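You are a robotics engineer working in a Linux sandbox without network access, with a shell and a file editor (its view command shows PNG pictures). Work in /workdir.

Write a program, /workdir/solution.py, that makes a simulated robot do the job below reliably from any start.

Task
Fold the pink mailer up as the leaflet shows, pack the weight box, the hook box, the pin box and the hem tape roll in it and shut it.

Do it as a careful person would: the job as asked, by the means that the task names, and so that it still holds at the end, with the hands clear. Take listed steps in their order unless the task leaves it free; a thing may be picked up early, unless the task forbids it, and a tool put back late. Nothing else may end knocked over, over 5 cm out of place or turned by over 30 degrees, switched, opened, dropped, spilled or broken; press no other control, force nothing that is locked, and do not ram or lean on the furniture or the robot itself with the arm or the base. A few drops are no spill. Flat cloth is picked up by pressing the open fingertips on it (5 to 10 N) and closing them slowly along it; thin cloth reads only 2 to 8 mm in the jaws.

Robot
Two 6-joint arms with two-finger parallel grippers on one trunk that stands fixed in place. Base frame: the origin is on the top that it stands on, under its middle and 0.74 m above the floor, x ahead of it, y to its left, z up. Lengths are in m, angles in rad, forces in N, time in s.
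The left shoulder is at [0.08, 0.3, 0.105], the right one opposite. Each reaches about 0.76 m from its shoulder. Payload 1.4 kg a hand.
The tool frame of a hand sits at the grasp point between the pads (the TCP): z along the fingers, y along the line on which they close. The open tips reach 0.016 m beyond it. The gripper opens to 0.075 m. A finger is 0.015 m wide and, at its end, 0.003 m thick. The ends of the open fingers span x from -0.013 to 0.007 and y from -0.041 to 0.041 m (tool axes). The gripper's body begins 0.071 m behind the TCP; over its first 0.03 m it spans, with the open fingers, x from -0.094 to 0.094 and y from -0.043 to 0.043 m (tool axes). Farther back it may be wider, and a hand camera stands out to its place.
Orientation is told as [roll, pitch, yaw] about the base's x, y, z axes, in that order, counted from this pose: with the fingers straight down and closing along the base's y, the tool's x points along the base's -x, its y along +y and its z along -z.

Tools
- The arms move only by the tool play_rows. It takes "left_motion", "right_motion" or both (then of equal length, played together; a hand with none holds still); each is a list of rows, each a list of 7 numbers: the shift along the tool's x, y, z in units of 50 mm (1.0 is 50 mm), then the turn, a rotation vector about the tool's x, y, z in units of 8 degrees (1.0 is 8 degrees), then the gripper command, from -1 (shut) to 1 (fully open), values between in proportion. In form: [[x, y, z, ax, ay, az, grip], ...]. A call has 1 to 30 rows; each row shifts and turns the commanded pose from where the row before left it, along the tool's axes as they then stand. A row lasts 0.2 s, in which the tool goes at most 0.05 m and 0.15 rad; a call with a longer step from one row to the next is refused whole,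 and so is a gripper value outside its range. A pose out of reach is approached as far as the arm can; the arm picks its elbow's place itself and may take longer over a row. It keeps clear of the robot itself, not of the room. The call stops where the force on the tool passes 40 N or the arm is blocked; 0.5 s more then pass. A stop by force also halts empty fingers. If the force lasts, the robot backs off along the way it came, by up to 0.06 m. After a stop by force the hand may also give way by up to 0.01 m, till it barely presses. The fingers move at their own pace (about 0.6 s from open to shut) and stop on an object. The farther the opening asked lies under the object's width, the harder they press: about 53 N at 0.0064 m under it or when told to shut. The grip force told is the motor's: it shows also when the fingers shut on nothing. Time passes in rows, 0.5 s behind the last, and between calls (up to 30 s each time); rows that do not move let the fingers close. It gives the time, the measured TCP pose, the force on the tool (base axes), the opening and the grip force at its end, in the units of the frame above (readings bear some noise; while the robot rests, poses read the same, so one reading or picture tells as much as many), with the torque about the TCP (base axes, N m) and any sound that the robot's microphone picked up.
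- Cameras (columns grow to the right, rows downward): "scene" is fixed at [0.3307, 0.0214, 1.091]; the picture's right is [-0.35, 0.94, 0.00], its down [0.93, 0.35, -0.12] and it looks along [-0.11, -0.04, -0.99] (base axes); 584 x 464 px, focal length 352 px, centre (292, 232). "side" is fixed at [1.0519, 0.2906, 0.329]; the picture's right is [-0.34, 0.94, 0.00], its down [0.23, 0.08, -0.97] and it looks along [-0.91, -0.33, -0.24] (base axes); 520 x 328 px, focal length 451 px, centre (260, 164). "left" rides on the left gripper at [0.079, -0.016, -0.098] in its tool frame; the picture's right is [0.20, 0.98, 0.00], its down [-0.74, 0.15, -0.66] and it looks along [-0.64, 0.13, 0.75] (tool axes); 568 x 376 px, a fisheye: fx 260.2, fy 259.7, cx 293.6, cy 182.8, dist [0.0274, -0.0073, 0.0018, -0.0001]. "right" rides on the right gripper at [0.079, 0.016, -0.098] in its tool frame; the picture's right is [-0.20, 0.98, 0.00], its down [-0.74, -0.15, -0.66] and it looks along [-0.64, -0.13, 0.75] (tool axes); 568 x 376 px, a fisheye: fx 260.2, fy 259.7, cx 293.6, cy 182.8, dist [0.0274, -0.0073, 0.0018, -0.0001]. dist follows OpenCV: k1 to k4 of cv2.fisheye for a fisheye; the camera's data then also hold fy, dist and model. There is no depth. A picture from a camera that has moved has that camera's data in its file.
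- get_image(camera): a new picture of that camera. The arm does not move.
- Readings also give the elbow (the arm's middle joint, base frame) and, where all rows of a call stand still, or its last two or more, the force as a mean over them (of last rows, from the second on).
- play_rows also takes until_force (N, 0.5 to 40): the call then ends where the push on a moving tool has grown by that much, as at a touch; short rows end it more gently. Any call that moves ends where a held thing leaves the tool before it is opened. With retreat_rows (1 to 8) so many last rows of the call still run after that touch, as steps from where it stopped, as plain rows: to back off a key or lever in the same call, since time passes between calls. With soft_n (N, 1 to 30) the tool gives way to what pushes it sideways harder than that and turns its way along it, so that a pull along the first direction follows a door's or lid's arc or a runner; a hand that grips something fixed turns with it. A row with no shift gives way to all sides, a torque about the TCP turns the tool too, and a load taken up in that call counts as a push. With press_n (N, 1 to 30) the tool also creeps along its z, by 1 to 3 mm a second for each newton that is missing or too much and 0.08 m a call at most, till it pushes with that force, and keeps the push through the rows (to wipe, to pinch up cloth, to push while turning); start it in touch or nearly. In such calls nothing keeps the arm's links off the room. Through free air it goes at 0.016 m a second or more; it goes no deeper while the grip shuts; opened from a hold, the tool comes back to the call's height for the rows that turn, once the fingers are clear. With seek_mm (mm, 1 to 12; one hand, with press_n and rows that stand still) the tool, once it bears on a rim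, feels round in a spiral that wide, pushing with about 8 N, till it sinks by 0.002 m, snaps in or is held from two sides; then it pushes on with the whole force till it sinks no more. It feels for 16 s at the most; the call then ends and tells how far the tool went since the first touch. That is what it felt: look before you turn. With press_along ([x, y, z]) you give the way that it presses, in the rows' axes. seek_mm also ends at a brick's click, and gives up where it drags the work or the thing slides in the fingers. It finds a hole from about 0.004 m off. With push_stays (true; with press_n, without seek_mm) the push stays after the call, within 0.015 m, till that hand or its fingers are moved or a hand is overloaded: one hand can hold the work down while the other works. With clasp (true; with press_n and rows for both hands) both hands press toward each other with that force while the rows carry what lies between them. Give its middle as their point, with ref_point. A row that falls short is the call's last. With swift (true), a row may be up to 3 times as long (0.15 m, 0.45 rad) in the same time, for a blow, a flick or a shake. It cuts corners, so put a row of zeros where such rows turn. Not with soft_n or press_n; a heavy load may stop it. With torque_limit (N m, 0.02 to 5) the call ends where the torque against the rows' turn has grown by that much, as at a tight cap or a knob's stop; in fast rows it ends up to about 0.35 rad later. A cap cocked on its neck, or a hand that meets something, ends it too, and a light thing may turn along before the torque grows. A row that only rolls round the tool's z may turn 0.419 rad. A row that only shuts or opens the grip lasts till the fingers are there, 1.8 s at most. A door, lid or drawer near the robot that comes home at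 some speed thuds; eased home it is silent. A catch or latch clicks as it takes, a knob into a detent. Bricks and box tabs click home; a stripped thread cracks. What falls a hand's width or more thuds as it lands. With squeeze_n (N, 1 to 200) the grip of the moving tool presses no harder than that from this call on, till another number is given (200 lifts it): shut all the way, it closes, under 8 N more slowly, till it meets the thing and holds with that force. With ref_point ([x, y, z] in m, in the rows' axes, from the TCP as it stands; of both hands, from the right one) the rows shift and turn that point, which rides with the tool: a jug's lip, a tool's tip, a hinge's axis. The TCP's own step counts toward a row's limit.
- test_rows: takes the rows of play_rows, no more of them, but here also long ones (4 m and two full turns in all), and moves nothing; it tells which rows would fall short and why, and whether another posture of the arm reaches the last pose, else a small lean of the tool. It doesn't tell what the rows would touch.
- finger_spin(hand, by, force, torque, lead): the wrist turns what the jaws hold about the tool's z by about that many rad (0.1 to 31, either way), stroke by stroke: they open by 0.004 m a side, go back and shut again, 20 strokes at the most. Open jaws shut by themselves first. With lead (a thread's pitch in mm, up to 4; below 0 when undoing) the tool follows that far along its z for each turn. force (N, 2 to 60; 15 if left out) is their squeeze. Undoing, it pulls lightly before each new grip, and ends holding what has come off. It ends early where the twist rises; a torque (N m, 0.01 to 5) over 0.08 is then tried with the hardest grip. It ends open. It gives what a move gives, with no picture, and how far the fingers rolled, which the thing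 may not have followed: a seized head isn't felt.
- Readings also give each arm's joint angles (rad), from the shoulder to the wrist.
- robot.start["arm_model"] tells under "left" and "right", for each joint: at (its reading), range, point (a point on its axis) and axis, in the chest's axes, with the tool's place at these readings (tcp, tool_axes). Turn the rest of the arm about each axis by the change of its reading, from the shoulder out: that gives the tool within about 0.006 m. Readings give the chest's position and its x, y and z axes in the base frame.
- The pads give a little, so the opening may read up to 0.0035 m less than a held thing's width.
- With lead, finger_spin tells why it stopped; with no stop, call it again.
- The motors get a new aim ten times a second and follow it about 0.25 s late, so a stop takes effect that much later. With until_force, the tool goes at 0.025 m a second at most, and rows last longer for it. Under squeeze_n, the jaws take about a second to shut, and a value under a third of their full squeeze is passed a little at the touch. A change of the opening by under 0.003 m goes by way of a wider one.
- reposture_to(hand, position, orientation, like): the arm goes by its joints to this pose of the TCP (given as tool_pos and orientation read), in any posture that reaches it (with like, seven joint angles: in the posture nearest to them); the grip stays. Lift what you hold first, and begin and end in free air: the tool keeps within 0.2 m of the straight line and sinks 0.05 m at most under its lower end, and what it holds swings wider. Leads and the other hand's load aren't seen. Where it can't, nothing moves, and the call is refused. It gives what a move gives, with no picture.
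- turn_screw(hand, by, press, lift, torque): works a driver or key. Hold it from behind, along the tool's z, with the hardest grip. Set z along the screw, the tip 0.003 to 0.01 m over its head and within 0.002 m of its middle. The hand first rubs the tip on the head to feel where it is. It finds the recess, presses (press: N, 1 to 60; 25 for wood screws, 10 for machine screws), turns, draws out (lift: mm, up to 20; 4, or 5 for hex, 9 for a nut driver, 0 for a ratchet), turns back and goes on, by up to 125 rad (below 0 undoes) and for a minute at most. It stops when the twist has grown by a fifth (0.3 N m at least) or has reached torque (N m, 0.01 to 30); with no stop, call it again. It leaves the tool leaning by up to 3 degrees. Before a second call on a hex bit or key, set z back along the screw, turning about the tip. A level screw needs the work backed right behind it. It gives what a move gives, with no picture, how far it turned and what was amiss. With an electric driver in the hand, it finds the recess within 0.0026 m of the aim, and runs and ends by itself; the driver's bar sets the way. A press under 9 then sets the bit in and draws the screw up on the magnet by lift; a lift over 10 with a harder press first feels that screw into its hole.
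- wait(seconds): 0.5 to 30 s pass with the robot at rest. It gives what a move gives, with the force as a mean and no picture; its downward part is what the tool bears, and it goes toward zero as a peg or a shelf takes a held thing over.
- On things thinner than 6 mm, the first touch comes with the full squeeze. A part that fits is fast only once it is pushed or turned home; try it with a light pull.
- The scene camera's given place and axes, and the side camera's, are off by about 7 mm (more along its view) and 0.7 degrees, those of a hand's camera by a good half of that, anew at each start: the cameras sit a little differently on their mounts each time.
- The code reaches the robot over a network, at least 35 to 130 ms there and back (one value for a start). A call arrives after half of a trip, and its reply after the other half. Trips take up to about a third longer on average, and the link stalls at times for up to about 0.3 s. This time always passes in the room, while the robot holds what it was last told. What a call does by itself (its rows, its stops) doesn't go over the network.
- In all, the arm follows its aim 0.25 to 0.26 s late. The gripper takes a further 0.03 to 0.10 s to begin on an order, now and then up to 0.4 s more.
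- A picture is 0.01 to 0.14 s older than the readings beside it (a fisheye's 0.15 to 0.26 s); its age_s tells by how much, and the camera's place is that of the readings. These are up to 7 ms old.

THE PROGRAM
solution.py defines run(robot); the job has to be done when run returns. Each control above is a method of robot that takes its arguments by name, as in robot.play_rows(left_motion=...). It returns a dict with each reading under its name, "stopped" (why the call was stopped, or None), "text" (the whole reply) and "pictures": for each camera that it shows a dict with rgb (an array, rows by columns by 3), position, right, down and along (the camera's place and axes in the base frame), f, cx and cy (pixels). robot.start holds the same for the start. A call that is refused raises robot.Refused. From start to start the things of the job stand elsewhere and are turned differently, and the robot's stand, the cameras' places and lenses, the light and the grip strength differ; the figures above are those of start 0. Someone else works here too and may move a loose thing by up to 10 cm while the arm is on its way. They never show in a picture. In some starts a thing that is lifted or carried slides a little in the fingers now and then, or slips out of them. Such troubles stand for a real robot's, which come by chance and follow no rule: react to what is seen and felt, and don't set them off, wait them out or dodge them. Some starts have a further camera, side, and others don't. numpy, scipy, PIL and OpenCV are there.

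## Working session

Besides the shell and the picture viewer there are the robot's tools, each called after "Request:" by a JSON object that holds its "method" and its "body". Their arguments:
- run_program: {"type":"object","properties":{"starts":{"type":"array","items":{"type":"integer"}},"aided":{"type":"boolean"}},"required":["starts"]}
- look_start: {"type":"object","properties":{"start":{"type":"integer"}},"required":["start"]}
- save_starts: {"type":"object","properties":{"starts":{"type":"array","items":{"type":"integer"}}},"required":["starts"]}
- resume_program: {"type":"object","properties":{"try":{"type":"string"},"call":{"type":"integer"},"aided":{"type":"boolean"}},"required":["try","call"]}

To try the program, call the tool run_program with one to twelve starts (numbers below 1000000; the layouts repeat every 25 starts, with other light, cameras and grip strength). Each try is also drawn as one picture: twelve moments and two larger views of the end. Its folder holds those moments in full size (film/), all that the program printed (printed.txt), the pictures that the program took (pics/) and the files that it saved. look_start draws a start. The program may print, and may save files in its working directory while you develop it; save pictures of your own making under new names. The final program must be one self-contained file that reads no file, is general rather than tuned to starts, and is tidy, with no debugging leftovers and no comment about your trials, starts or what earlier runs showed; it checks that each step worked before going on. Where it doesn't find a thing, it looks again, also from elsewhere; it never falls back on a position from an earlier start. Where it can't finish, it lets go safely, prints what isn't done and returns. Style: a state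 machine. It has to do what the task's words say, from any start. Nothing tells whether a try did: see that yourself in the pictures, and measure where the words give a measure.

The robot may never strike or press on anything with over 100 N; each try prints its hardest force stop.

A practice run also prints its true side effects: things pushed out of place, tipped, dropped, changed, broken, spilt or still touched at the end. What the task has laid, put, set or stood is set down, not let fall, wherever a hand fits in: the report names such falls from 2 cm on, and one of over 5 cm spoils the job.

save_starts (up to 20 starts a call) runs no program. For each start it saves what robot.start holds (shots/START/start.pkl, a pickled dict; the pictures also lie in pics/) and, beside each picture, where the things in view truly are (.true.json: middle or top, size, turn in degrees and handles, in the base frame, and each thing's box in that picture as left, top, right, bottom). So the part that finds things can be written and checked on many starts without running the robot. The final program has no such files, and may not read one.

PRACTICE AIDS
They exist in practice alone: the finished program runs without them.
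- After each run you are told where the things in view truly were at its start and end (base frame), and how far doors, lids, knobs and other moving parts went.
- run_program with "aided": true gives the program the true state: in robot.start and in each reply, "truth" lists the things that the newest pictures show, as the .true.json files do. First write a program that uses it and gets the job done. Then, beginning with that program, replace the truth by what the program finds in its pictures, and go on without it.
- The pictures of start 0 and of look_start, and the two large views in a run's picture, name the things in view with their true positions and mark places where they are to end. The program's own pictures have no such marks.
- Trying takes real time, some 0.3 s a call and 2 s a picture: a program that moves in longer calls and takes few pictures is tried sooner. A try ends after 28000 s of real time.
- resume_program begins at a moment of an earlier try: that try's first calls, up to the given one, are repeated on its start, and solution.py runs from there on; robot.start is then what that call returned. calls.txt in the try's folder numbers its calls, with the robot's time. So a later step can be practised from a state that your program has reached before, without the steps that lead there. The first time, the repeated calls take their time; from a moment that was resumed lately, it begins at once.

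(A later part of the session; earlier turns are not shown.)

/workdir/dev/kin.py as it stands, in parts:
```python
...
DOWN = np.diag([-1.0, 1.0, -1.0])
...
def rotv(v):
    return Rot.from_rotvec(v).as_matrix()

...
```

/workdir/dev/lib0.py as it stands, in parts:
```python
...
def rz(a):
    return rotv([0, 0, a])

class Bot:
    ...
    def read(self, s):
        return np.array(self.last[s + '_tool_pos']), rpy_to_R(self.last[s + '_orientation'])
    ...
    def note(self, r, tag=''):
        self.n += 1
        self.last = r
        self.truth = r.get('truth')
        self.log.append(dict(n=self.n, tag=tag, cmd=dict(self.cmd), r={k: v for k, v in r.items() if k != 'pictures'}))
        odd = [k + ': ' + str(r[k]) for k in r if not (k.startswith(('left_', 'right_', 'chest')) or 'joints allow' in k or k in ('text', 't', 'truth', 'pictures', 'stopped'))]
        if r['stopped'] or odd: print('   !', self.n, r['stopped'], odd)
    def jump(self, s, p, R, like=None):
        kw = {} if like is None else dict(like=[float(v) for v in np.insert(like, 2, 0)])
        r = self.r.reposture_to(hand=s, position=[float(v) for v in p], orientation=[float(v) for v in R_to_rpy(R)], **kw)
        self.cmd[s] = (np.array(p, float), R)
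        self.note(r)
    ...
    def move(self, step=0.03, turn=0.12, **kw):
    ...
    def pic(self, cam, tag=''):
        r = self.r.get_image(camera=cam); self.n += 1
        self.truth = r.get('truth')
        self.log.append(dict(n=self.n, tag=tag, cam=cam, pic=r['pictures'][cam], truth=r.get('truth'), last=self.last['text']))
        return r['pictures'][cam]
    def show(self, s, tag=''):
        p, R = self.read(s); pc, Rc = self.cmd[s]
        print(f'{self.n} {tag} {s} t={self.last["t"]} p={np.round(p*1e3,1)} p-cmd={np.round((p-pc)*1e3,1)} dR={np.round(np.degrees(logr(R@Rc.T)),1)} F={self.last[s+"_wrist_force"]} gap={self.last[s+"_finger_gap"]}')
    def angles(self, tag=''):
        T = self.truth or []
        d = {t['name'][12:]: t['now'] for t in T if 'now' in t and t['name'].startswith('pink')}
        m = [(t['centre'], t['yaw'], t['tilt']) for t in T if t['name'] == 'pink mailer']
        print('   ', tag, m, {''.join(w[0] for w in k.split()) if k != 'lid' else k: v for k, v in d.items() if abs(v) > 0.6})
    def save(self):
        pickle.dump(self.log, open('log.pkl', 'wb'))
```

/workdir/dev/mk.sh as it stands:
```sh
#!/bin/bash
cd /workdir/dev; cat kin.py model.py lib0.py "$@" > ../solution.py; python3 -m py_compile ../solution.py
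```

```bash
cd /workdir; head -c 5000 runs/004_start4/printed.txt | grep -v "^{" | cut -c1-400; ls runs/004_start4 runs/004_start4/pics; cat > dev/mont.py <<'EOF'
import sys,cv2,numpy as np,glob,os
# usage: mont.py out cols scale files...
out,cols,sc=sys.argv[1],int(sys.argv[2]),float(sys.argv[3])
ims=[]
for f in sys.argv[4:]:
    im=cv2.imread(f); im=cv2.resize(im,None,fx=sc,fy=sc,interpolation=cv2.INTER_CUBIC if sc>1 else cv2.INTER_AREA)
    cv2.putText(im,os.path.basename(f)[:-4],(5,18),0,0.55,(0,255,255),2); ims.append(im)
h=max(i.shape[0] for i in ims); w=max(i.shape[1] for i in ims)
ims=[cv2.copyMakeBorder(i,0,h-i.shape[0],0,w-i.shape[1],0) for i in ims]
while len(ims)%cols: ims.append(np.zeros((h,w,3),np.uint8))
cv2.imwrite(out,np.vstack([np.hstack(ims[k:k+cols]) for k in range(0,len(ims),cols)]))
EOF
python3 dev/mont.py pics/a.png 3 1 $(ls runs/004_start4/pics/*.png | grep -v 000_)
```

```text
1  right t=1.4 p=[251.  -27.2 157.4] p-cmd=[ 1.   2.8 -2.6] dR=[-0.   0.5 -0.4] F=[1.3, 2.6, 1.1] gap=0.075
     [([0.233, 0.035, 0.002], 45.0, 0)] {}
['pink mailer', 'weight box', 'pink mailer inside', 'hook box', 'pin box', 'hem tape roll', 'pink mailer front wall', 'pink mailer right inner wall', 'notions order tray', 'pink mailer left front ear', 'pink mailer right wall top', 'pink mailer left outer wall', 'pink mailer right back ear', 'pink mailer left wall top', 'pink mailer right outer wall', 'pink mailer back wall']
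3  right t=2.2 p=[250.4 -26.7 157.8] p-cmd=[ 0.4  3.3 -2.2] dR=[ 0.1  0.4 -0.3] F=[0.2, 1.4, -0.1] gap=0.075
4  right t=3.4 p=[201.9  51.3 201.7] p-cmd=[1.9 1.3 1.7] dR=[-0.1  0.4 -0.6] F=[-0.1, 0.7, -0.6] gap=0.075
6  right t=5.1 p=[121.2 147.9 201.3] p-cmd=[ 1.2 -2.1  1.3] dR=[ 0.4 -0.1 -0.4] F=[0.1, -0.1, -0.4] gap=0.075
8  right t=7.5
runs/004_start4:
calls.txt
film
film.png
log.pkl
pics
printed.txt
solution.py

runs/004_start4/pics:
000_left.json
000_left.png
000_right.json
000_right.png
000_scene.json
000_scene.png
000_side.json
000_side.png
002_right.json
002_right.png
005_right.json
005_right.png
008_right.json
008_right.png
013_right.json
013_right.png
016_right.json
016_right.png
020_right.json
020_right.png
024_right.json
024_right.png
028_right.json
028_right.png
029_side.json
029_side.png
030_left.json
030_left.png
```

View /workdir/pics/a.png

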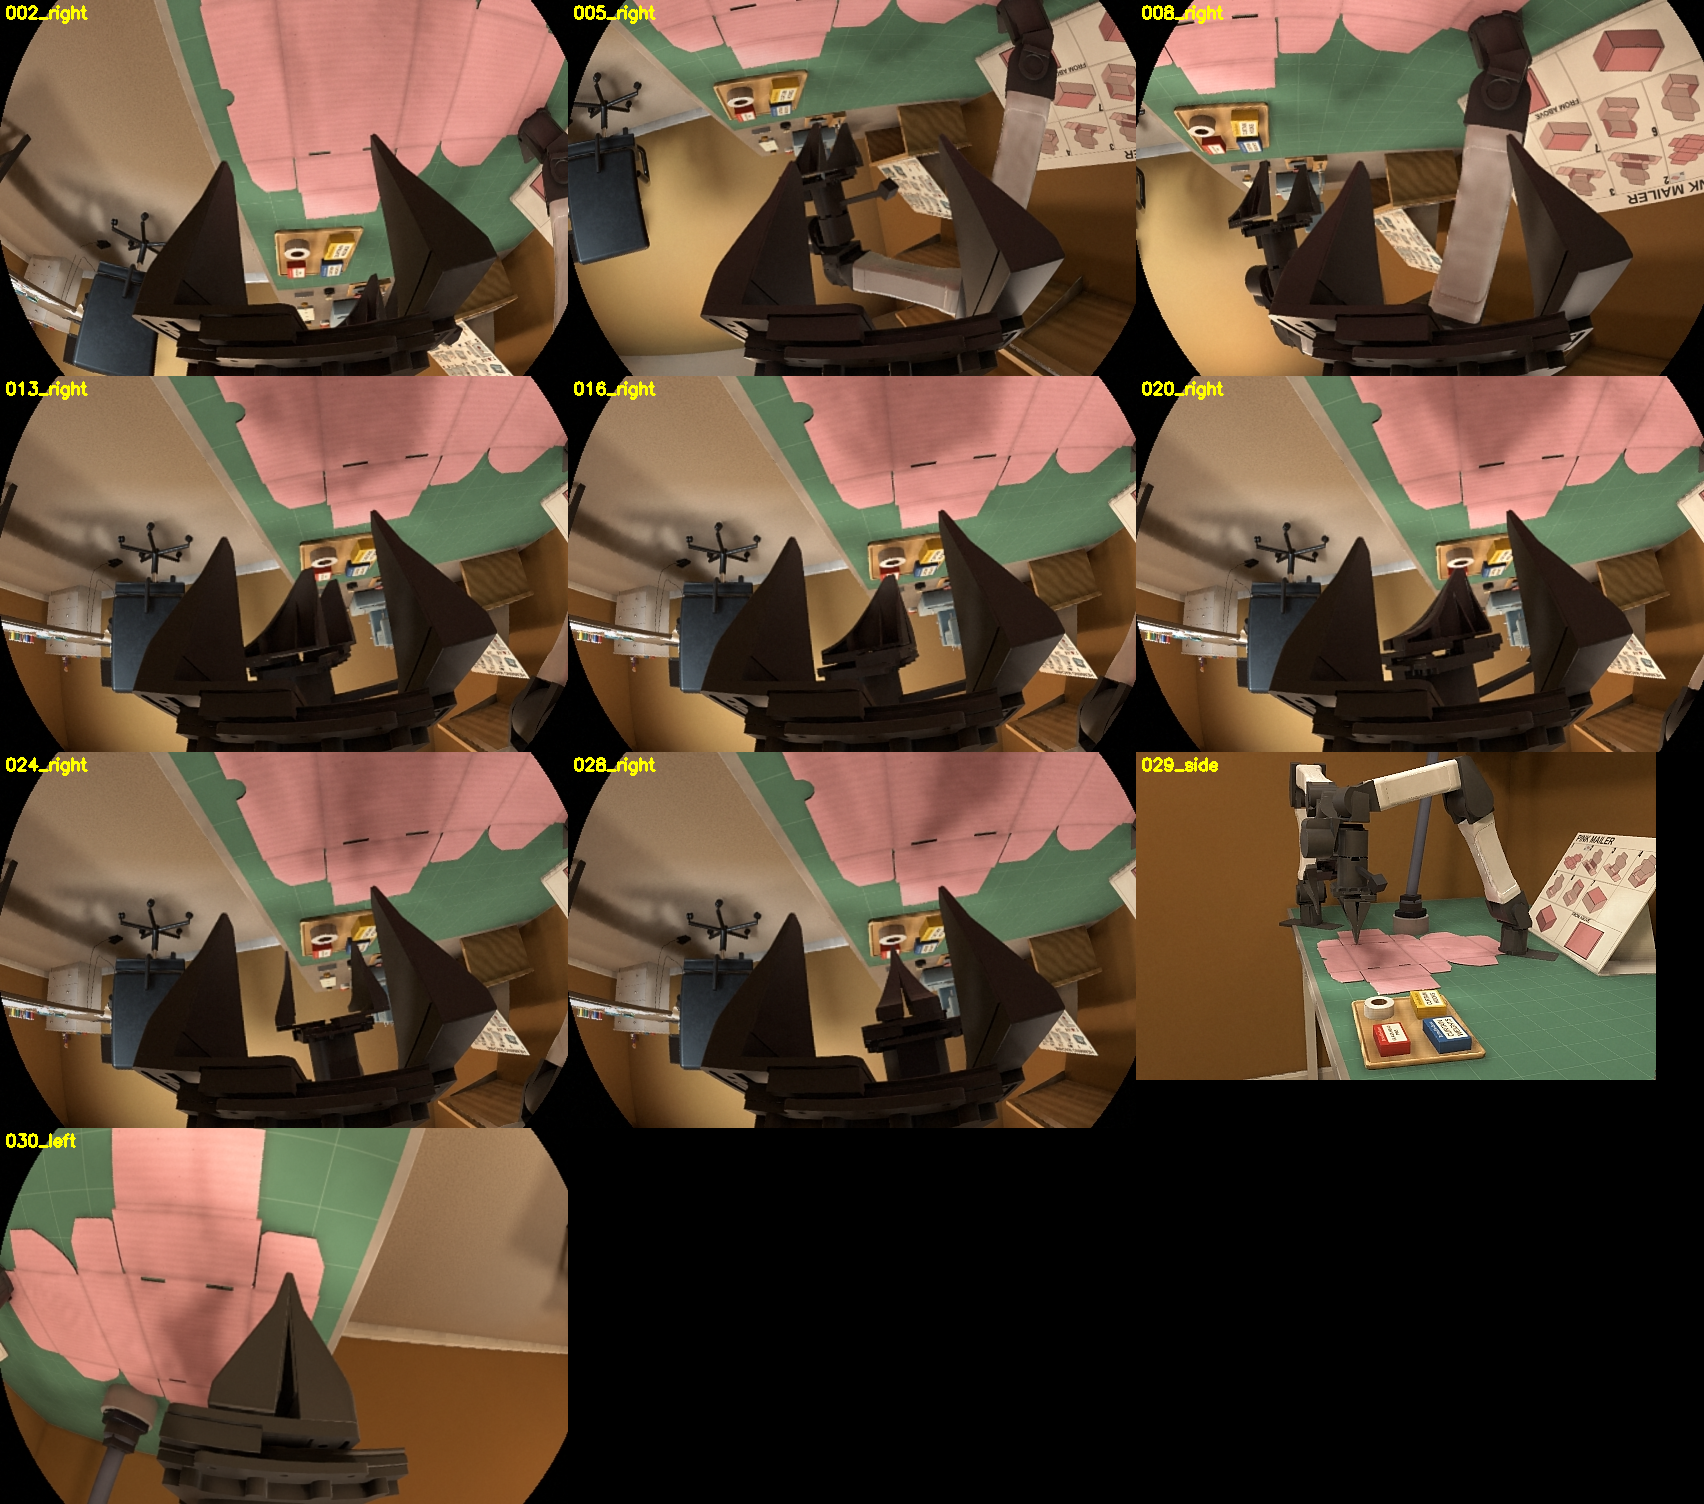

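```bash
cd /workdir; python3 -c "
import cv2,numpy as np
a=cv2.imread('runs/004_start4/pics/008_right.png')[0:220,330:568]
a=cv2.resize(cv2.rotate(a,cv2.ROTATE_180),None,fx=4,fy=4,interpolation=cv2.INTER_CUBIC)
ims=[]
for n in ['013','016','024','028']:
    b=cv2.imread(f'runs/004_start4/pics/{n}_right.png')[185:330,235:395]
    b=(255*(b/255.)**0.5).astype(np.uint8)
    ims.append(cv2.resize(b,None,fx=3,fy=3,interpolation=cv2.INTER_CUBIC))
b=np.vstack([np.hstack(ims[:2]),np.hstack(ims[2:])])
cv2.imwrite('pics/a.png',np.hstack([a[:870],b]))
"; grep "^{" runs/004_start4/printed.txt | python3 -c "
import sys,numpy as np
C=np.array([0.2333,0.0354]);c=s=0.70711
R=np.array([[c,s],[-s,c]])
seen=set()
for l in sys.stdin:
    t=eval(l)
    if t['name'] in seen or 'pivot' not in t: continue
    seen.add(t['name'])
    f=lambda p:np.round(R@(np.array(p[:2])-C)*1e3,1)
    print(t['name'],'c',f(t['centre']),'piv',f(t['pivot']),[f(h) for h in t.get('handles',[])])
"
```

```text
pink mailer front wall c [ -0.5 -96.2] piv [  0.2 -64.4] []
pink mailer right inner wall c [ 2.017e+02 -1.000e-01] piv [ 1.706e+02 -1.000e-01] [array([ 2.258e+02, -1.000e-01])]
pink mailer left front ear c [-123.5  -94.8] piv [-95.2 -97.7] [array([-146.9,  -91.3])]
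pink mailer right wall top c [ 1.664e+02 -1.000e-01] piv [ 1.636e+02 -1.000e-01] []
pink mailer left outer wall c [-1.306e+02 -1.000e-01] piv [-98.1  -0.1] []
pink mailer right back ear c [123.2  95.4] piv [95.  96.8] [array([147.3,  91.1])]
pink mailer left wall top c [-1.674e+02 -1.000e-01] piv [-1.631e+02 -1.000e-01] []
pink mailer right outer wall c [ 1.31e+02 -1.00e-01] piv [98.5 -0.1] []
pink mailer back wall c [ 0.2 96.8] piv [ 0.2 64.3] []
pink mailer lid c [  0.2 191.6] piv [  0.2 129.3] []
pink mailer left lid wing c [-110.8  192.3] piv [-86.8 189.4] [array([-134.8,  206.4])]
pink mailer right lid wing c [111.2 192.3] piv [ 87.2 189.4] [array([134.6, 205.7])]
pink mailer tuck flap c [ -0.5 282.8] piv [2.000e-01 2.538e+02] [array([2.000e-01, 3.033e+02])]
```

View /workdir/pics/a.png

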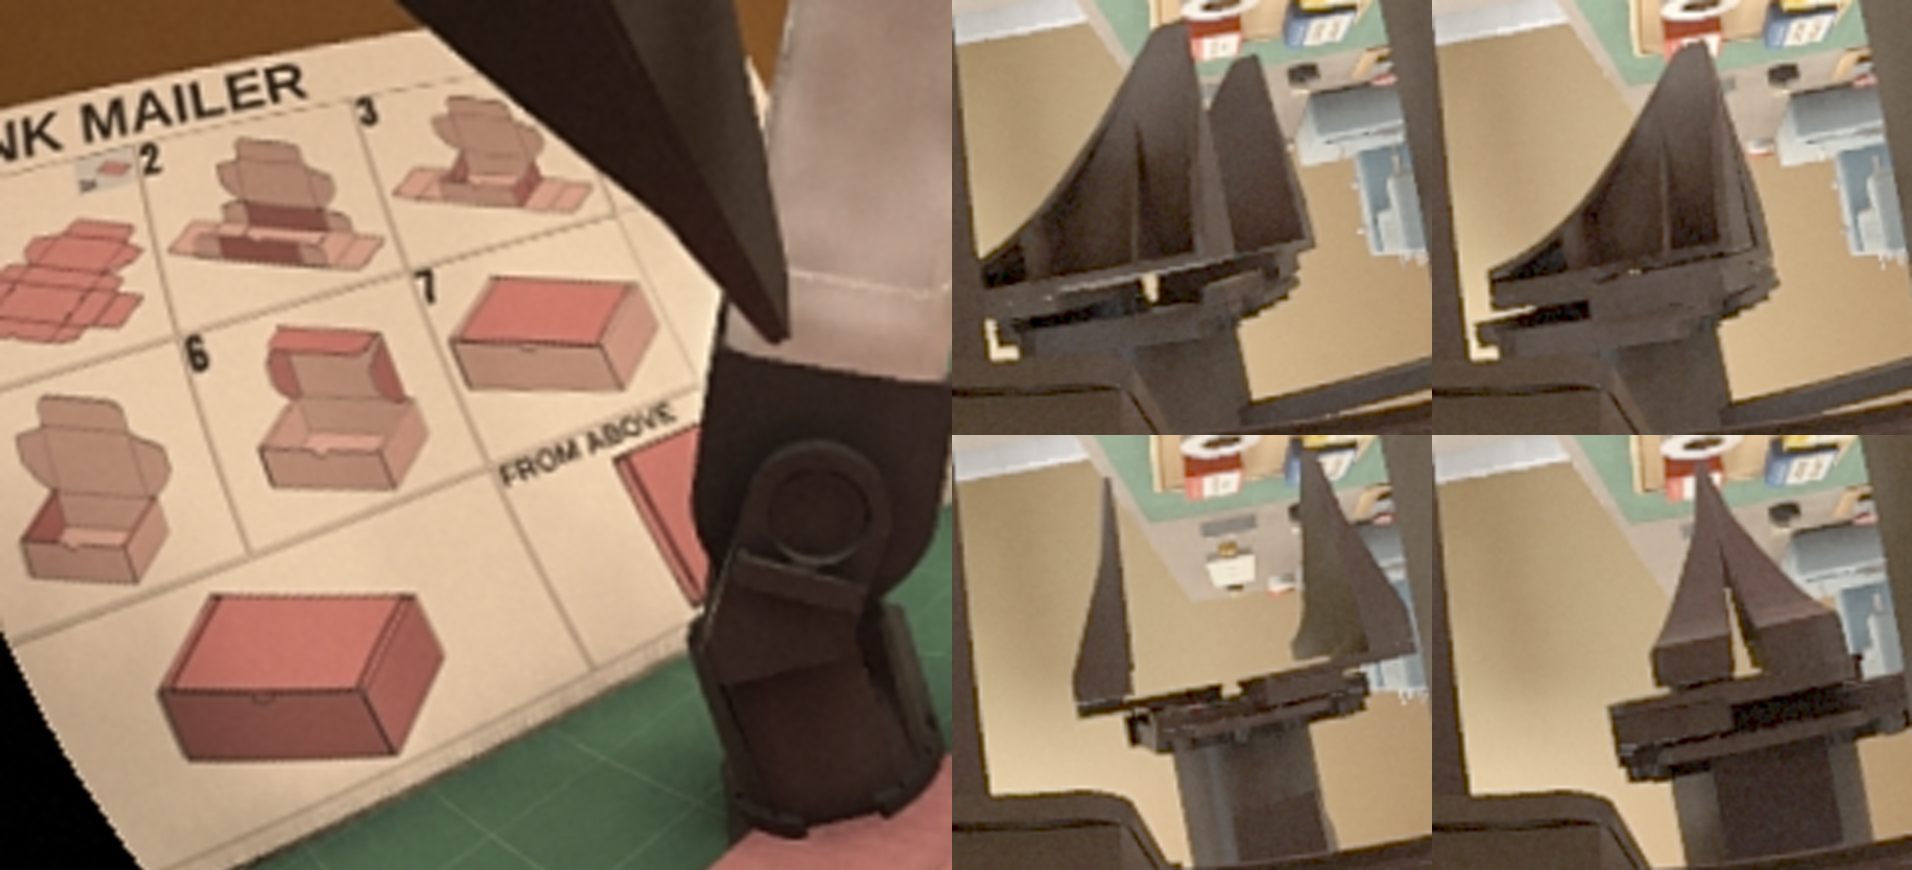

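```bash
cd /workdir/dev; cat >> lib0.py <<'EOF'

TIP = np.array([-0.003, 0, 0.016])
class Frame:
    def __init__(self, c, yaw):
        self.c = np.array([c[0], c[1], 0.0]); self.R = rz(yaw); self.yaw = yaw
    def p(self, v):
        return self.c + self.R @ (np.asarray(v, float) / 1000)
    def inv(self, p):
        return self.R.T @ (np.asarray(p) - self.c) * 1000
    def pose(self, tip, Rm, g=None, at=TIP):
        R = self.R @ Rm
        return (self.p(tip) - R @ at, R) + (() if g is None else (g,))

def lean(az, tilt, xaz):
    """Fingers lean by tilt toward azimuth az; the tool's x points roughly toward azimuth xaz."""
    a, t, x = np.radians([az, tilt, xaz])
    return rotv(t * np.array([np.sin(a), -np.cos(a), 0])) @ rz(x + np.pi) @ DOWN

def truth_frame(b):
    t = [t for t in b.truth if t['name'] == 'pink mailer'][0]
    return Frame(t['centre'], np.radians(t['yaw']))
def tipm(b, s, F):
    p, R = b.read(s); return np.round(F.inv(p + R @ TIP), 1)
EOF
cat > e2.py <<'EOF'
def run(robot):
    b=Bot(robot); b.truth=robot.start['truth']
    try:
        F=truth_frame(b)
        RL=lean(-90,20,90)
        b.jump('left',*F.pose([50,30,80],RL)); b.move(left=[F.pose([50,30,40],RL,-1),F.pose([50,30,-8],RL,-1)]); b.show('left'); print(tipm(b,'left',F))
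        R=lean(90,40,180)
        b.jump('right',*F.pose([-50,-150,60],R))
        b.move(right=[F.pose([-50,-150,20],R,-1)])
        def st(tip,tag='',step=0.01):
            b.move(right=[F.pose(tip,R)],step=step); print(tag,tip,tipm(b,'right',F),b.last['right_wrist_force'],end=' '); b.angles()
        for z in [5,0,-5,-10]: st([-50,-150,z])
        b.pic('right')
        for y in [-135,-128,-122,-116]: st([-50,y,-6])
        b.pic('right')
        for z in [0,5,10,15,20]: st([-50,-116,z])
        b.pic('right'); b.pic('side')
        def arc(a,r=48): return [-50,-64-r*np.cos(np.radians(a)),r*np.sin(np.radians(a))]
        for A in [45,70,90]:
            for a in range(30,A+1,15): b.move(right=[F.pose(np.round(arc(a)),R)])
            st(list(np.round(arc(A))),'hold'); st(list(np.round(arc(15,55))),'release')
            b.note(robot.wait(seconds=3)); b.angles('later')
        b.pic('side')
    finally:
        b.save()
EOF
./mk.sh e2.py
```

```text
(no output)
```

Request:
{"method": "run_program", "body": {"starts": [4], "aided": true}}

```text
start 4: the program ran to its end; ended at 41 s after 41 calls; force stops 0; side effects: hem mailer is still touched; picture: runs/005_start4/film.png
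truly, at the start (base frame, m): pink mailer middle [0.233, 0.035, 0.002], turned 45.0 degrees; weight box middle [0.544, 0.328, 0.014], turned -137.0 degrees; pink mailer inside top [0.231, 0.038, 0.003], turned 45.0 degrees; hook box middle [0.465, 0.264, 0.015], turned -144.0 degrees; pin box middle [0.593, 0.267, 0.014], turned -139.0 degrees; hem tape roll middle [0.514, 0.202, 0.015], turned -141.0 degrees; pink mailer right inner wall middle [0.376, 0.178, 0.002], turned to 0.0 degrees (shut 90.0, open 0.0); notions order tray middle [0.529, 0.265, 0.005], turned -141.0 degrees; pink mailer right wall top middle [0.351, 0.153, 0.002], turned to 0.0 degrees (shut 90.0, open 0.0); pink mailer right back ear middle [0.253, 0.19, 0.002], turned to 0.0 degrees (shut 90.0, open 0.0); pink mailer right outer wall middle [0.326, 0.128, 0.002], turned to 0.0 degrees (shut 90.0, open 0.0); pink mailer right lid wing middle [0.176, 0.25, 0.002], turned to 0.0 degrees (shut 90.0, open 0.0); pink mailer right front ear middle [0.388, 0.055, 0.002], turned to -0.0 degrees (shut 90.0, open 0.0); pink mailer left front ear middle [0.213, -0.119, 0.002], turned to -0.0 degrees (shut 90.0, open 0.0); pink mailer front wall middle [0.301, -0.033, 0.002], turned to 0.0 degrees (shut 90.0, open 0.0); pink mailer back wall middle [0.165, 0.104, 0.002], turned to -0.0 degrees (shut 90.0, open 0.0)
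truly, at the end (base frame, m): pink mailer middle [0.233, 0.035, 0.002], turned 45.0 degrees; weight box middle [0.544, 0.328, 0.014], turned -137.0 degrees; pink mailer inside top [0.231, 0.038, 0.003], turned 45.0 degrees; hook box middle [0.465, 0.264, 0.015], turned -144.0 degrees; pin box middle [0.593, 0.267, 0.014], turned -139.0 degrees; hem tape roll middle [0.514, 0.202, 0.015], turned -141.0 degrees; pink mailer front wall middle [0.301, -0.033, 0.002], turned to -0.0 degrees (shut 90.0, open 0.0); pink mailer back wall middle [0.165, 0.104, 0.002], turned to 0.0 degrees (shut 90.0, open 0.0); pink mailer left front ear middle [0.213, -0.12, 0.002], turned to -0.0 degrees (shut 90.0, open 0.0); pink mailer right outer wall middle [0.326, 0.128, 0.002], turned to 0.0 degrees (shut 90.0, open 0.0); pink mailer right back ear middle [0.254, 0.19, 0.002], turned to 0.0 degrees (shut 90.0, open 0.0); pink mailer right wall top middle [0.352, 0.153, 0.002], turned to -0.0 degrees (shut 90.0, open 0.0); pink mailer left outer wall middle [0.141, -0.057, 0.002], turned to 0.0 degrees (shut 90.0, open 0.0); pink mailer right front ear middle [0.388, 0.055, 0.002], turned to 0.0 degrees (shut 90.0, open 0.0); pink mailer lid middle [0.098, 0.171, 0.002], turned to -0.0 degrees (shut 90.0, open 0.0); pink mailer right inner wall middle [0.377, 0.178, 0.002], turned to -0.0 degrees (shut 90.0, open 0.0)
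truly, parts that move: pink mailer right inner wall turns from 90 (shut) to 0 (open) degrees: 0 at the start, 0 to 0 on the way, -0 at the end; pink mailer right wall top turns from 90 (shut) to 0 (open) degrees: 0 at the start, 0 to 0 on the way, -0 at the end; pink mailer right back ear turns from 90 (shut) to 0 (open) degrees: 0 at the start, 0 to 0 on the way, 0 at the end; pink mailer right outer wall turns from 90 (shut) to 0 (open) degrees: 0 at the start, 0 to 0 on the way, 0 at the end; pink mailer right lid wing turns from 90 (shut) to 0 (open) degrees: 0 at the start, 0 to 0 on the way, 0 at the end; pink mailer right front ear turns from 90 (shut) to 0 (open) degrees: -0 at the start, -0 to -0 on the way, 0 at the end; pink mailer left front ear turns from 90 (shut) to 0 (open) degrees: -0 at the start, -0 to -0 on the way, -0 at the end; pink mailer front wall turns from 90 (shut) to 0 (open) degrees: 0 at the start, 0 to 0 on the way, -0 at the end
2  left t=2.7 p=[241.9  96.3  18.1] p-cmd=[ 0.6 -1.1 12.1] dR=[-0.3 -0.  -0.5] F=[-0.6, 1.7, 10.1] gap=0.0
[49.5 28.7  4.1]
 [-50, -150, 5] [ -48.8 -150.9    8.3] [0.3, 0.4, 0.2]      [([0.233, 0.035, 0.002], 45.0, 0)] {}
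 [-50, -150, 0] [ -48.2 -151.3    4.6] [0.4, 0.4, 0.8]      [([0.233, 0.035, 0.002], 45.0, 0)] {}
 [-50, -150, -5] [ -47.6 -151.1    0.9] [0.4, -0.2, 0.2]      [([0.233, 0.035, 0.002], 45.0, 0)] {}
 [-50, -150, -10] [ -47.6 -151.    -1.8] [1.9, -1.2, 4.6]      [([0.233, 0.035, 0.002], 45.0, 0)] {}
 [-50, -135, -6] [ -46.8 -147.7   -1.3] [5.5, -2.4, 5.1]      [([0.233, 0.035, 0.002], 45.0, 0)] {}
 [-50, -128, -6] [ -45.8 -141.6   -1.3] [5.8, -3.3, 5.0]      [([0.233, 0.035, 0.002], 45.0, 0)] {}
 [-50, -122, -6] [ -45.5 -137.1   -1.2] [6.0, -4.2, 5.8]      [([0.233, 0.035, 0.002], 45.0, 0)] {}
 [-50, -116, -6] [ -44.5 -132.5   -1. ] [5.0, -4.2, 3.7]      [([0.233, 0.035, 0.002], 45.0, 0)] {}
 [-50, -116, 0] [ -44.6 -123.9   -0.3] [2.8, -1.3, 1.3]      [([0.233, 0.035, 0.002], 45.0, 0)] {}
 [-50, -116, 5] [ -44.7 -124.     0. ] [3.6, -0.3, 0.4]      [([0.233, 0.035, 0.002], 45.0, 0)] {}
 [-50, -116, 10] [ -44.8 -123.9    0.5] [2.1, -1.2, 0.4]      [([0.233, 0.035, 0.002], 45.0, 0)] {}
 [-50, -116, 15] [ -52.2 -120.1    5.6] [1.7, -1.2, -1.0]      [([0.233, 0.035, 0.002], 45.0, 0)] {}
 [-50, -116, 20] [ -55.  -119.4   11.1] [0.4, -1.0, -1.6]      [([0.233, 0.035, 0.002], 45.0, 0)] {}
hold [np.float64(-50.0), np.float64(-98.0), np.float64(34.0)] [ -49.4 -100.    28.4] [1.0, 0.2, -0.5]      [([0.233, 0.035, 0.002], 45.0, 0)] {}
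release [np.float64(-50.0), np.float64(-117.0), np.float64(14.0)] [ -52.3 -114.1   16. ] [-1.3, -0.7, -0.8]      [([0.233, 0.035, 0.002], 45.0, 0)] {}
    later [([0.233, 0.035, 0.002], 45.0, 0)] {}
hold [np.float64(-50.0), np.float64(-80.0), np.float64(45.0)] [-49.4 -83.2  41.8] [3.2, 0.8, -0.8]      [([0.233, 0.035, 0.002], 45.0, 0)] {}
release [np.float64(-50.0), np.float64(-117.0), np.float64(14.0)] [ -52.4 -113.7   16.4] [-1.6, -0.7, -0.9]      [([0.233, 0.035, 0.002], 45.0, 0)] {}
    later [([0.233, 0.035, 0.002], 45.0, 0)] {}
hold [np.float64(-50.0), np.float64(-64.0), np.float64(48.0)] [-50.2 -66.6  44. ] [1.3, 1.2, 0.3]      [([0.233, 0.035, 0.002], 45.0, 0)] {}
release [np.float64(-50.0), np.float64(-117.0), np.float64(14.0)] [ -50.5 -113.1   15.6] [-2.1, -0.5, 0.4]      [([0.233, 0.035, 0.002], 45.0, 0)] {}
    later [([0.233, 0.035, 0.002], 45.0, 0)] {}
```

```bash
cd /workdir; python3 dev/mont.py pics/a.png 3 1.1 $(ls runs/005_start4/pics/*.png | grep -v 000_)
```

```text
(no output)
```

View /workdir/pics/a.png

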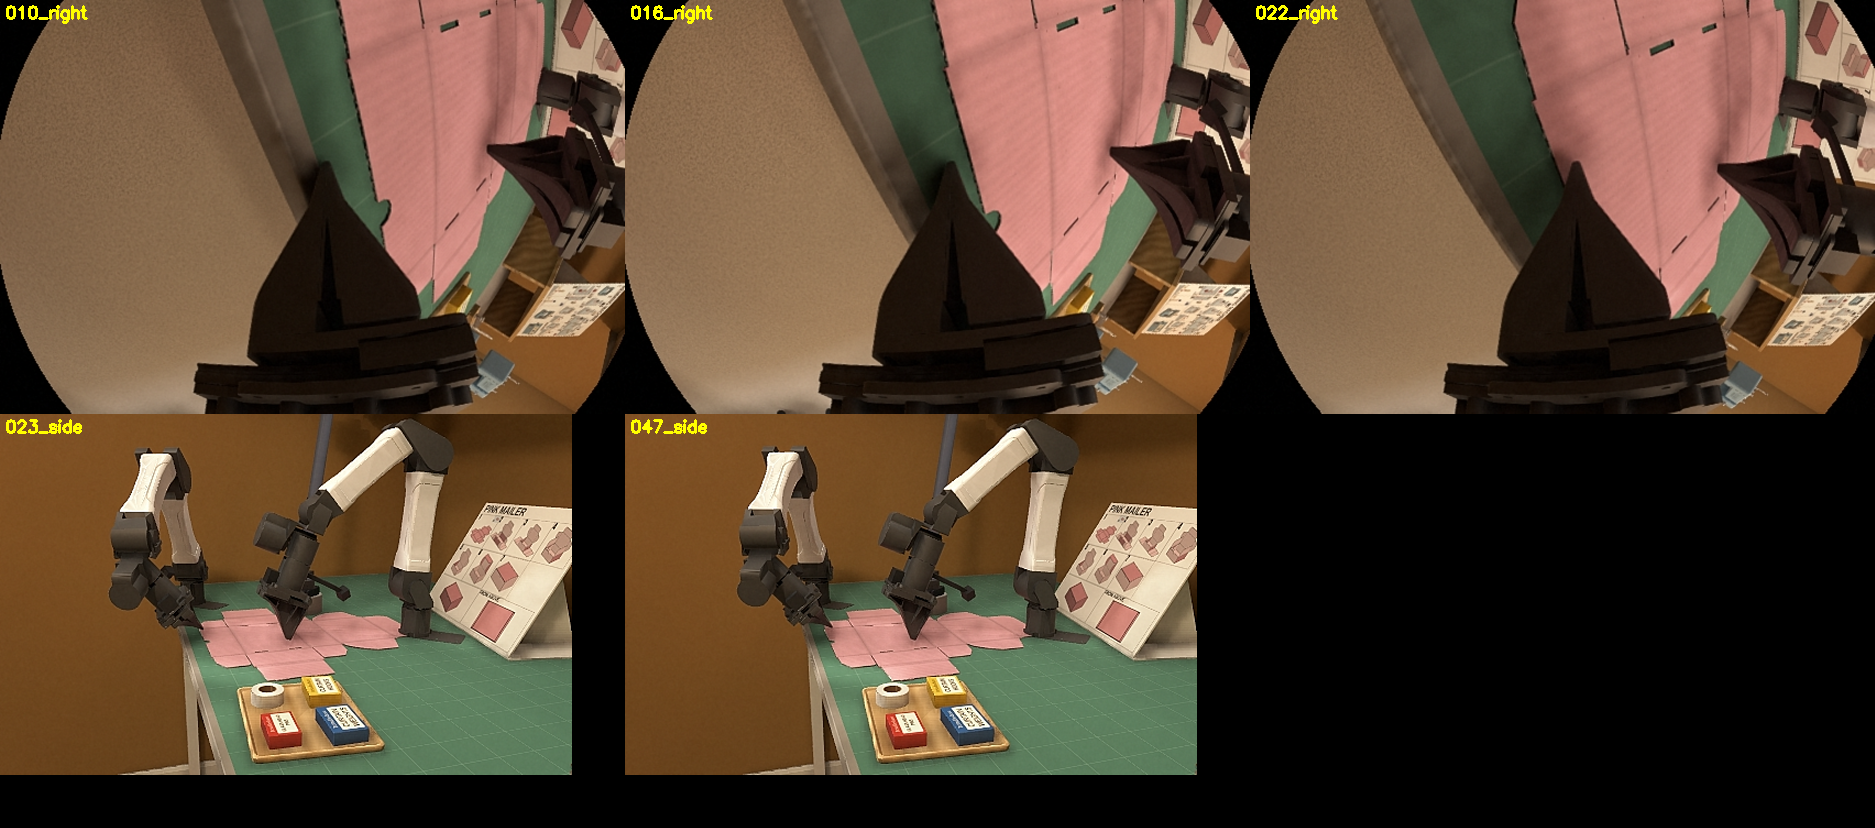

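```bash
cd /workdir/dev; cat > e2.py <<'EOF'
def run(robot):
    b=Bot(robot); b.truth=robot.start['truth']
    try:
        F=truth_frame(b)
        RL=lean(-90,20,90)
        b.jump('left',*F.pose([50,30,80],RL)); b.move(left=[F.pose([50,30,40],RL,-1),F.pose([50,30,-8],RL,-1)]); b.show('left'); print(tipm(b,'left',F))
        R=lean(90,40,180)
        b.jump('right',*F.pose([-50,-140,60],R))
        b.move(right=[F.pose([-50,-140,20],R,-1)])
        def st(tip,tag='',step=0.01):
            b.move(right=[F.pose(tip,R)],step=step); print(tag,[int(v) for v in tip],tipm(b,'right',F),b.last['right_wrist_force'],end=' '); b.angles()
        for z in [-6]: st([-50,-140,z])
        for y in [-120,-112,-104,-96,-88]: st([-50,y,-5]); b.pic('right')
        for z in [0,5,10,15,20]: st([-50,-88,z])
        b.pic('right'); b.pic('side')
        def arc(a,r=48): return [-50,-55-r*np.cos(np.radians(a)),r*np.sin(np.radians(a))]
        for A in [45,70,90]:
            for a in range(30,A+1,15): b.move(right=[F.pose(np.round(arc(a)),R)])
            st(list(np.round(arc(A))),'hold'); st(list(np.round(arc(15,50))),'release')
            b.note(robot.wait(seconds=3)); b.angles('later')
        b.pic('side')
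    finally:
        b.save()
EOF
./mk.sh e2.py
```

```text
(no output)
```

Request:
{"method": "run_program", "body": {"starts": [4], "aided": true}}

```text
start 4: the program ran to its end; ended at 39 s after 42 calls; force stops 0; side effects: hem mailer is still touched; picture: runs/006_start4/film.png
truly, at the start (base frame, m): pink mailer middle [0.233, 0.035, 0.002], turned 45.0 degrees; weight box middle [0.544, 0.328, 0.014], turned -137.0 degrees; pink mailer inside top [0.231, 0.038, 0.003], turned 45.0 degrees; hook box middle [0.465, 0.264, 0.015], turned -144.0 degrees; pin box middle [0.593, 0.267, 0.014], turned -139.0 degrees; hem tape roll middle [0.514, 0.202, 0.015], turned -141.0 degrees; pink mailer right inner wall middle [0.376, 0.178, 0.002], turned to 0.0 degrees (shut 90.0, open 0.0); notions order tray middle [0.529, 0.265, 0.005], turned -141.0 degrees; pink mailer right wall top middle [0.351, 0.153, 0.002], turned to 0.0 degrees (shut 90.0, open 0.0); pink mailer right back ear middle [0.253, 0.19, 0.002], turned to 0.0 degrees (shut 90.0, open 0.0); pink mailer right outer wall middle [0.326, 0.128, 0.002], turned to 0.0 degrees (shut 90.0, open 0.0); pink mailer right lid wing middle [0.176, 0.25, 0.002], turned to 0.0 degrees (shut 90.0, open 0.0); pink mailer right front ear middle [0.388, 0.055, 0.002], turned to -0.0 degrees (shut 90.0, open 0.0); pink mailer left front ear middle [0.213, -0.119, 0.002], turned to -0.0 degrees (shut 90.0, open 0.0); pink mailer front wall middle [0.301, -0.033, 0.002], turned to 0.0 degrees (shut 90.0, open 0.0); pink mailer back wall middle [0.165, 0.104, 0.002], turned to -0.0 degrees (shut 90.0, open 0.0)
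truly, at the end (base frame, m): pink mailer middle [0.226, 0.038, 0.002], turned 41.0 degrees; weight box middle [0.544, 0.328, 0.014], turned -137.0 degrees; pink mailer inside top [0.224, 0.041, 0.003], turned 41.0 degrees; hook box middle [0.465, 0.264, 0.015], turned -144.0 degrees; pin box middle [0.593, 0.267, 0.014], turned -139.0 degrees; hem tape roll middle [0.514, 0.202, 0.015], turned -141.0 degrees; pink mailer front wall middle [0.289, -0.035, 0.002], turned to -0.0 degrees (shut 90.0, open 0.0); pink mailer back wall middle [0.163, 0.111, 0.002], turned to 0.0 degrees (shut 90.0, open 0.0); pink mailer left front ear middle [0.194, -0.115, 0.002], turned to 0.0 degrees (shut 90.0, open 0.0); pink mailer right outer wall middle [0.326, 0.123, 0.002], turned to 0.0 degrees (shut 90.0, open 0.0); pink mailer right back ear middle [0.258, 0.191, 0.002], turned to 0.0 degrees (shut 90.0, open 0.0); pink mailer right wall top middle [0.353, 0.146, 0.002], turned to -0.0 degrees (shut 90.0, open 0.0); pink mailer right front ear middle [0.382, 0.046, 0.002], turned to 0.0 degrees (shut 90.0, open 0.0); pink mailer left outer wall middle [0.127, -0.047, 0.002], turned to 0.0 degrees (shut 90.0, open 0.0); pink mailer lid middle [0.102, 0.183, 0.002], turned to -0.0 degrees (shut 90.0, open 0.0); pink mailer right inner wall middle [0.38, 0.169, 0.002], turned to -0.0 degrees (shut 90.0, open 0.0)
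truly, parts that move: pink mailer right inner wall turns from 90 (shut) to 0 (open) degrees: 0 at the start, 0 to 0 on the way, -0 at the end; pink mailer right wall top turns from 90 (shut) to 0 (open) degrees: 0 at the start, 0 to 0 on the way, -0 at the end; pink mailer right back ear turns from 90 (shut) to 0 (open) degrees: 0 at the start, 0 to 0.1 on the way, 0 at the end; pink mailer right outer wall turns from 90 (shut) to 0 (open) degrees: 0 at the start, 0 to 0 on the way, 0 at the end; pink mailer right lid wing turns from 90 (shut) to 0 (open) degrees: 0 at the start, 0 to 0 on the way, 0 at the end; pink mailer right front ear turns from 90 (shut) to 0 (open) degrees: -0 at the start, -0 to -0 on the way, 0 at the end; pink mailer left front ear turns from 90 (shut) to 0 (open) degrees: -0 at the start, -0 to -0 on the way, 0 at the end; pink mailer front wall turns from 90 (shut) to 0 (open) degrees: 0 at the start, 0 to 0.1 on the way, -0 at the end
2  left t=2.7 p=[241.6  95.8  18.1] p-cmd=[ 0.3 -1.6 12.1] dR=[-0.3 -0.3 -0.3] F=[-1.0, 1.8, 12.1] gap=0.0
[49.  28.5  4.1]
 [-50, -140, -6] [ -48.  -141.    -1.4] [-0.2, 0.0, 2.2]      [([0.233, 0.035, 0.002], 45.0, 0)] {}
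 [-50, -120, -5] [ -46.  -132.5   -0.9] [5.3, -2.8, 4.3]      [([0.233, 0.035, 0.002], 45.0, 0)] {}
 [-50, -112, -5] [ -45.3 -124.5   -0.7] [5.4, -3.5, 3.9]      [([0.233, 0.035, 0.002], 45.0, 0)] {}
 [-50, -104, -5] [ -44.9 -123.7   -0.8] [7.5, -6.5, 6.3]      [([0.233, 0.035, 0.002], 45.0, 0)] {}
 [-50, -96, -5] [ -44.3 -123.2   -0.8] [8.9, -8.0, 7.6]      [([0.233, 0.035, 0.002], 45.0, 0)] {}
 [-50, -88, -5] [ -43.6 -121.8   -1.2] [10.7, -10.5, 10.8]      [([0.233, 0.035, 0.002], 45.0, 0)] {}
 [-50, -88, 0] [ -43.8 -121.6   -0.7] [8.0, -8.3, 5.8]      [([0.233, 0.035, 0.002], 45.0, 0)] {}
 [-50, -88, 5] [ -44.  -121.4   -0.2] [7.8, -8.4, 6.0]      [([0.233, 0.036, 0.002], 44.0, 0)] {}
 [-50, -88, 10] [ -43.8 -114.2    0.2] [3.4, -3.5, -0.1]      [([0.227, 0.038, 0.002], 41.0, 0)] {}
 [-50, -88, 15] [ -46.3 -105.2    5.7] [1.1, 0.4, -1.3]      [([0.226, 0.038, 0.002], 41.0, 0)] {}
 [-50, -88, 20] [-50.6 -91.4  12.6] [-0.2, 0.4, -1.0]      [([0.226, 0.038, 0.002], 41.0, 0)] {}
hold [-50, -89, 34] [-53.8 -92.1  26. ] [0.4, -0.7, -0.9]      [([0.226, 0.038, 0.002], 41.0, 0)] {}
release [-50, -103, 13] [ -51.5 -101.3   16.4] [-0.2, -0.8, -0.3]      [([0.226, 0.038, 0.002], 41.0, 0)] {}
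    later [([0.226, 0.038, 0.002], 41.0, 0)] {}
hold [-50, -71, 45] [-51.5 -73.1  39.4] [0.6, 0.1, -0.2]      [([0.226, 0.038, 0.002], 41.0, 0)] {}
release [-50, -103, 13] [ -51.1 -101.2   15.9] [-1.8, -0.5, 0.1]      [([0.226, 0.038, 0.002], 41.0, 0)] {}
    later [([0.226, 0.038, 0.002], 41.0, 0)] {}
hold [-50, -55, 48] [-49.7 -58.9  43.9] [2.0, 0.3, -0.3]      [([0.226, 0.038, 0.002], 41.0, 0)] {}
release [-50, -103, 13] [ -51.7 -101.3   14.3] [-0.8, -0.2, 0.1]      [([0.226, 0.038, 0.002], 41.0, 0)] {}
    later [([0.226, 0.038, 0.002], 41.0, 0)] {}
```

```bash
cd /workdir; python3 -c "
import cv2,glob,numpy as np
fs=sorted(glob.glob('runs/006_start4/pics/*_right.png'))[1:]
ims=[cv2.resize((255*(cv2.imread(f)[90:210,230:370]/255.)**0.7).astype('uint8'),None,fx=4,fy=4,interpolation=cv2.INTER_CUBIC) for f in fs]
print(fs)
cv2.imwrite('pics/a.png',np.vstack([np.hstack(ims[:3]),np.hstack(ims[3:6])]))
"
```

```text
['runs/006_start4/pics/008_right.png', 'runs/006_start4/pics/010_right.png', 'runs/006_start4/pics/012_right.png', 'runs/006_start4/pics/014_right.png', 'runs/006_start4/pics/016_right.png', 'runs/006_start4/pics/023_right.png']
```

View /workdir/pics/a.png

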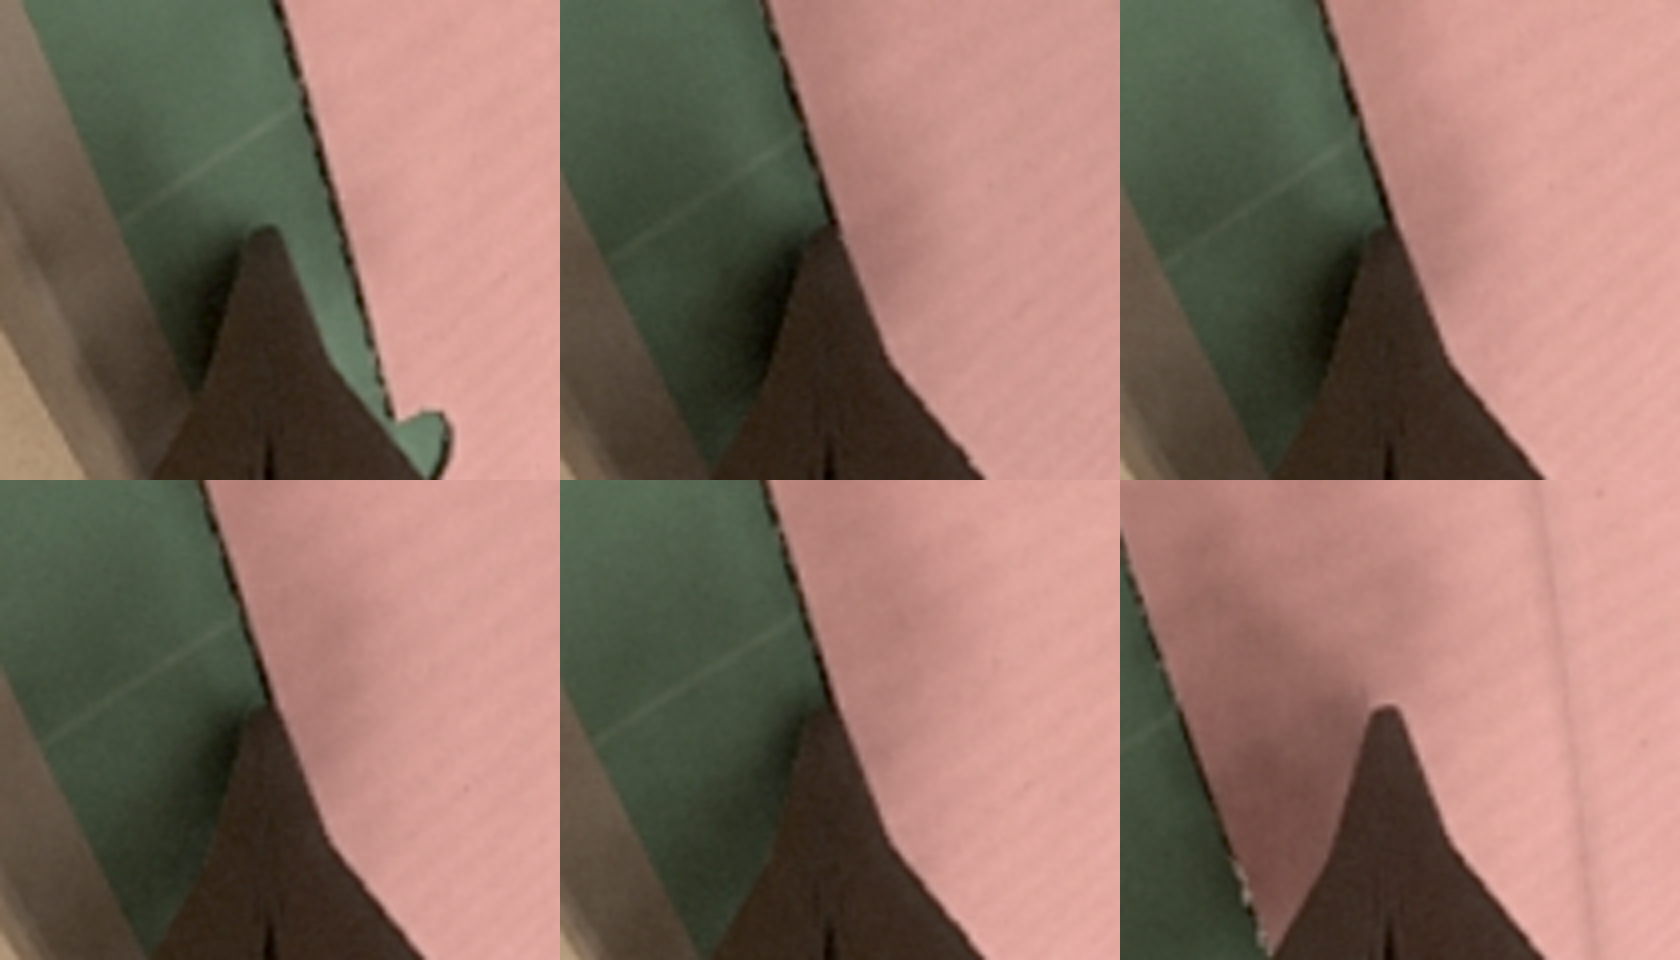

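```bash
cd /workdir/dev; cat > e2.py <<'EOF'
def run(robot):
    b=Bot(robot); b.truth=robot.start['truth']
    try:
        F=truth_frame(b)
        RL=lean(-90,10,90)
        b.jump('left',*F.pose([0,45,80],RL)); b.move(left=[F.pose([0,45,40],RL,-1),F.pose([0,45,-10],RL,-1)]); b.show('left'); print(tipm(b,'left',F))
        R=lean(90,45,180); A=np.array([-0.003,-0.039,0.016])
        b.jump('right',*F.pose([-50,-135,60],R,at=A))
        b.move(right=[F.pose([-50,-135,20],R,1,at=A)])
        def st(tip,tag='',step=0.01):
            b.move(right=[F.pose(tip,R,at=A)],step=step); p,Rr=b.read('right'); print(tag,[int(v) for v in tip],np.round(F.inv(p+Rr@A)),b.last['right_wrist_force'],end=' '); b.angles()
        for z in [-6]: st([-50,-135,z])
        for y in [-120,-112,-104]: st([-50,y,-5]); b.pic('right')
        for z in [0,4,8,12,16,20]: st([-50,-104,z])
        b.pic('right'); b.pic('side')
        def arc(a,r=45): return [-50,-55-r*np.cos(np.radians(a)),r*np.sin(np.radians(a))]
        for An in [45,70,90]:
            for a in range(30,An+1,15): b.move(right=[F.pose(np.round(arc(a)),R,at=A)])
            st(list(np.round(arc(An))),'hold'); st(list(np.round(arc(15,50))),'release')
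            b.note(robot.wait(seconds=3)); b.angles('later')
        b.pic('side')
    finally:
        b.save()
EOF
./mk.sh e2.py
```

```text
(no output)
```

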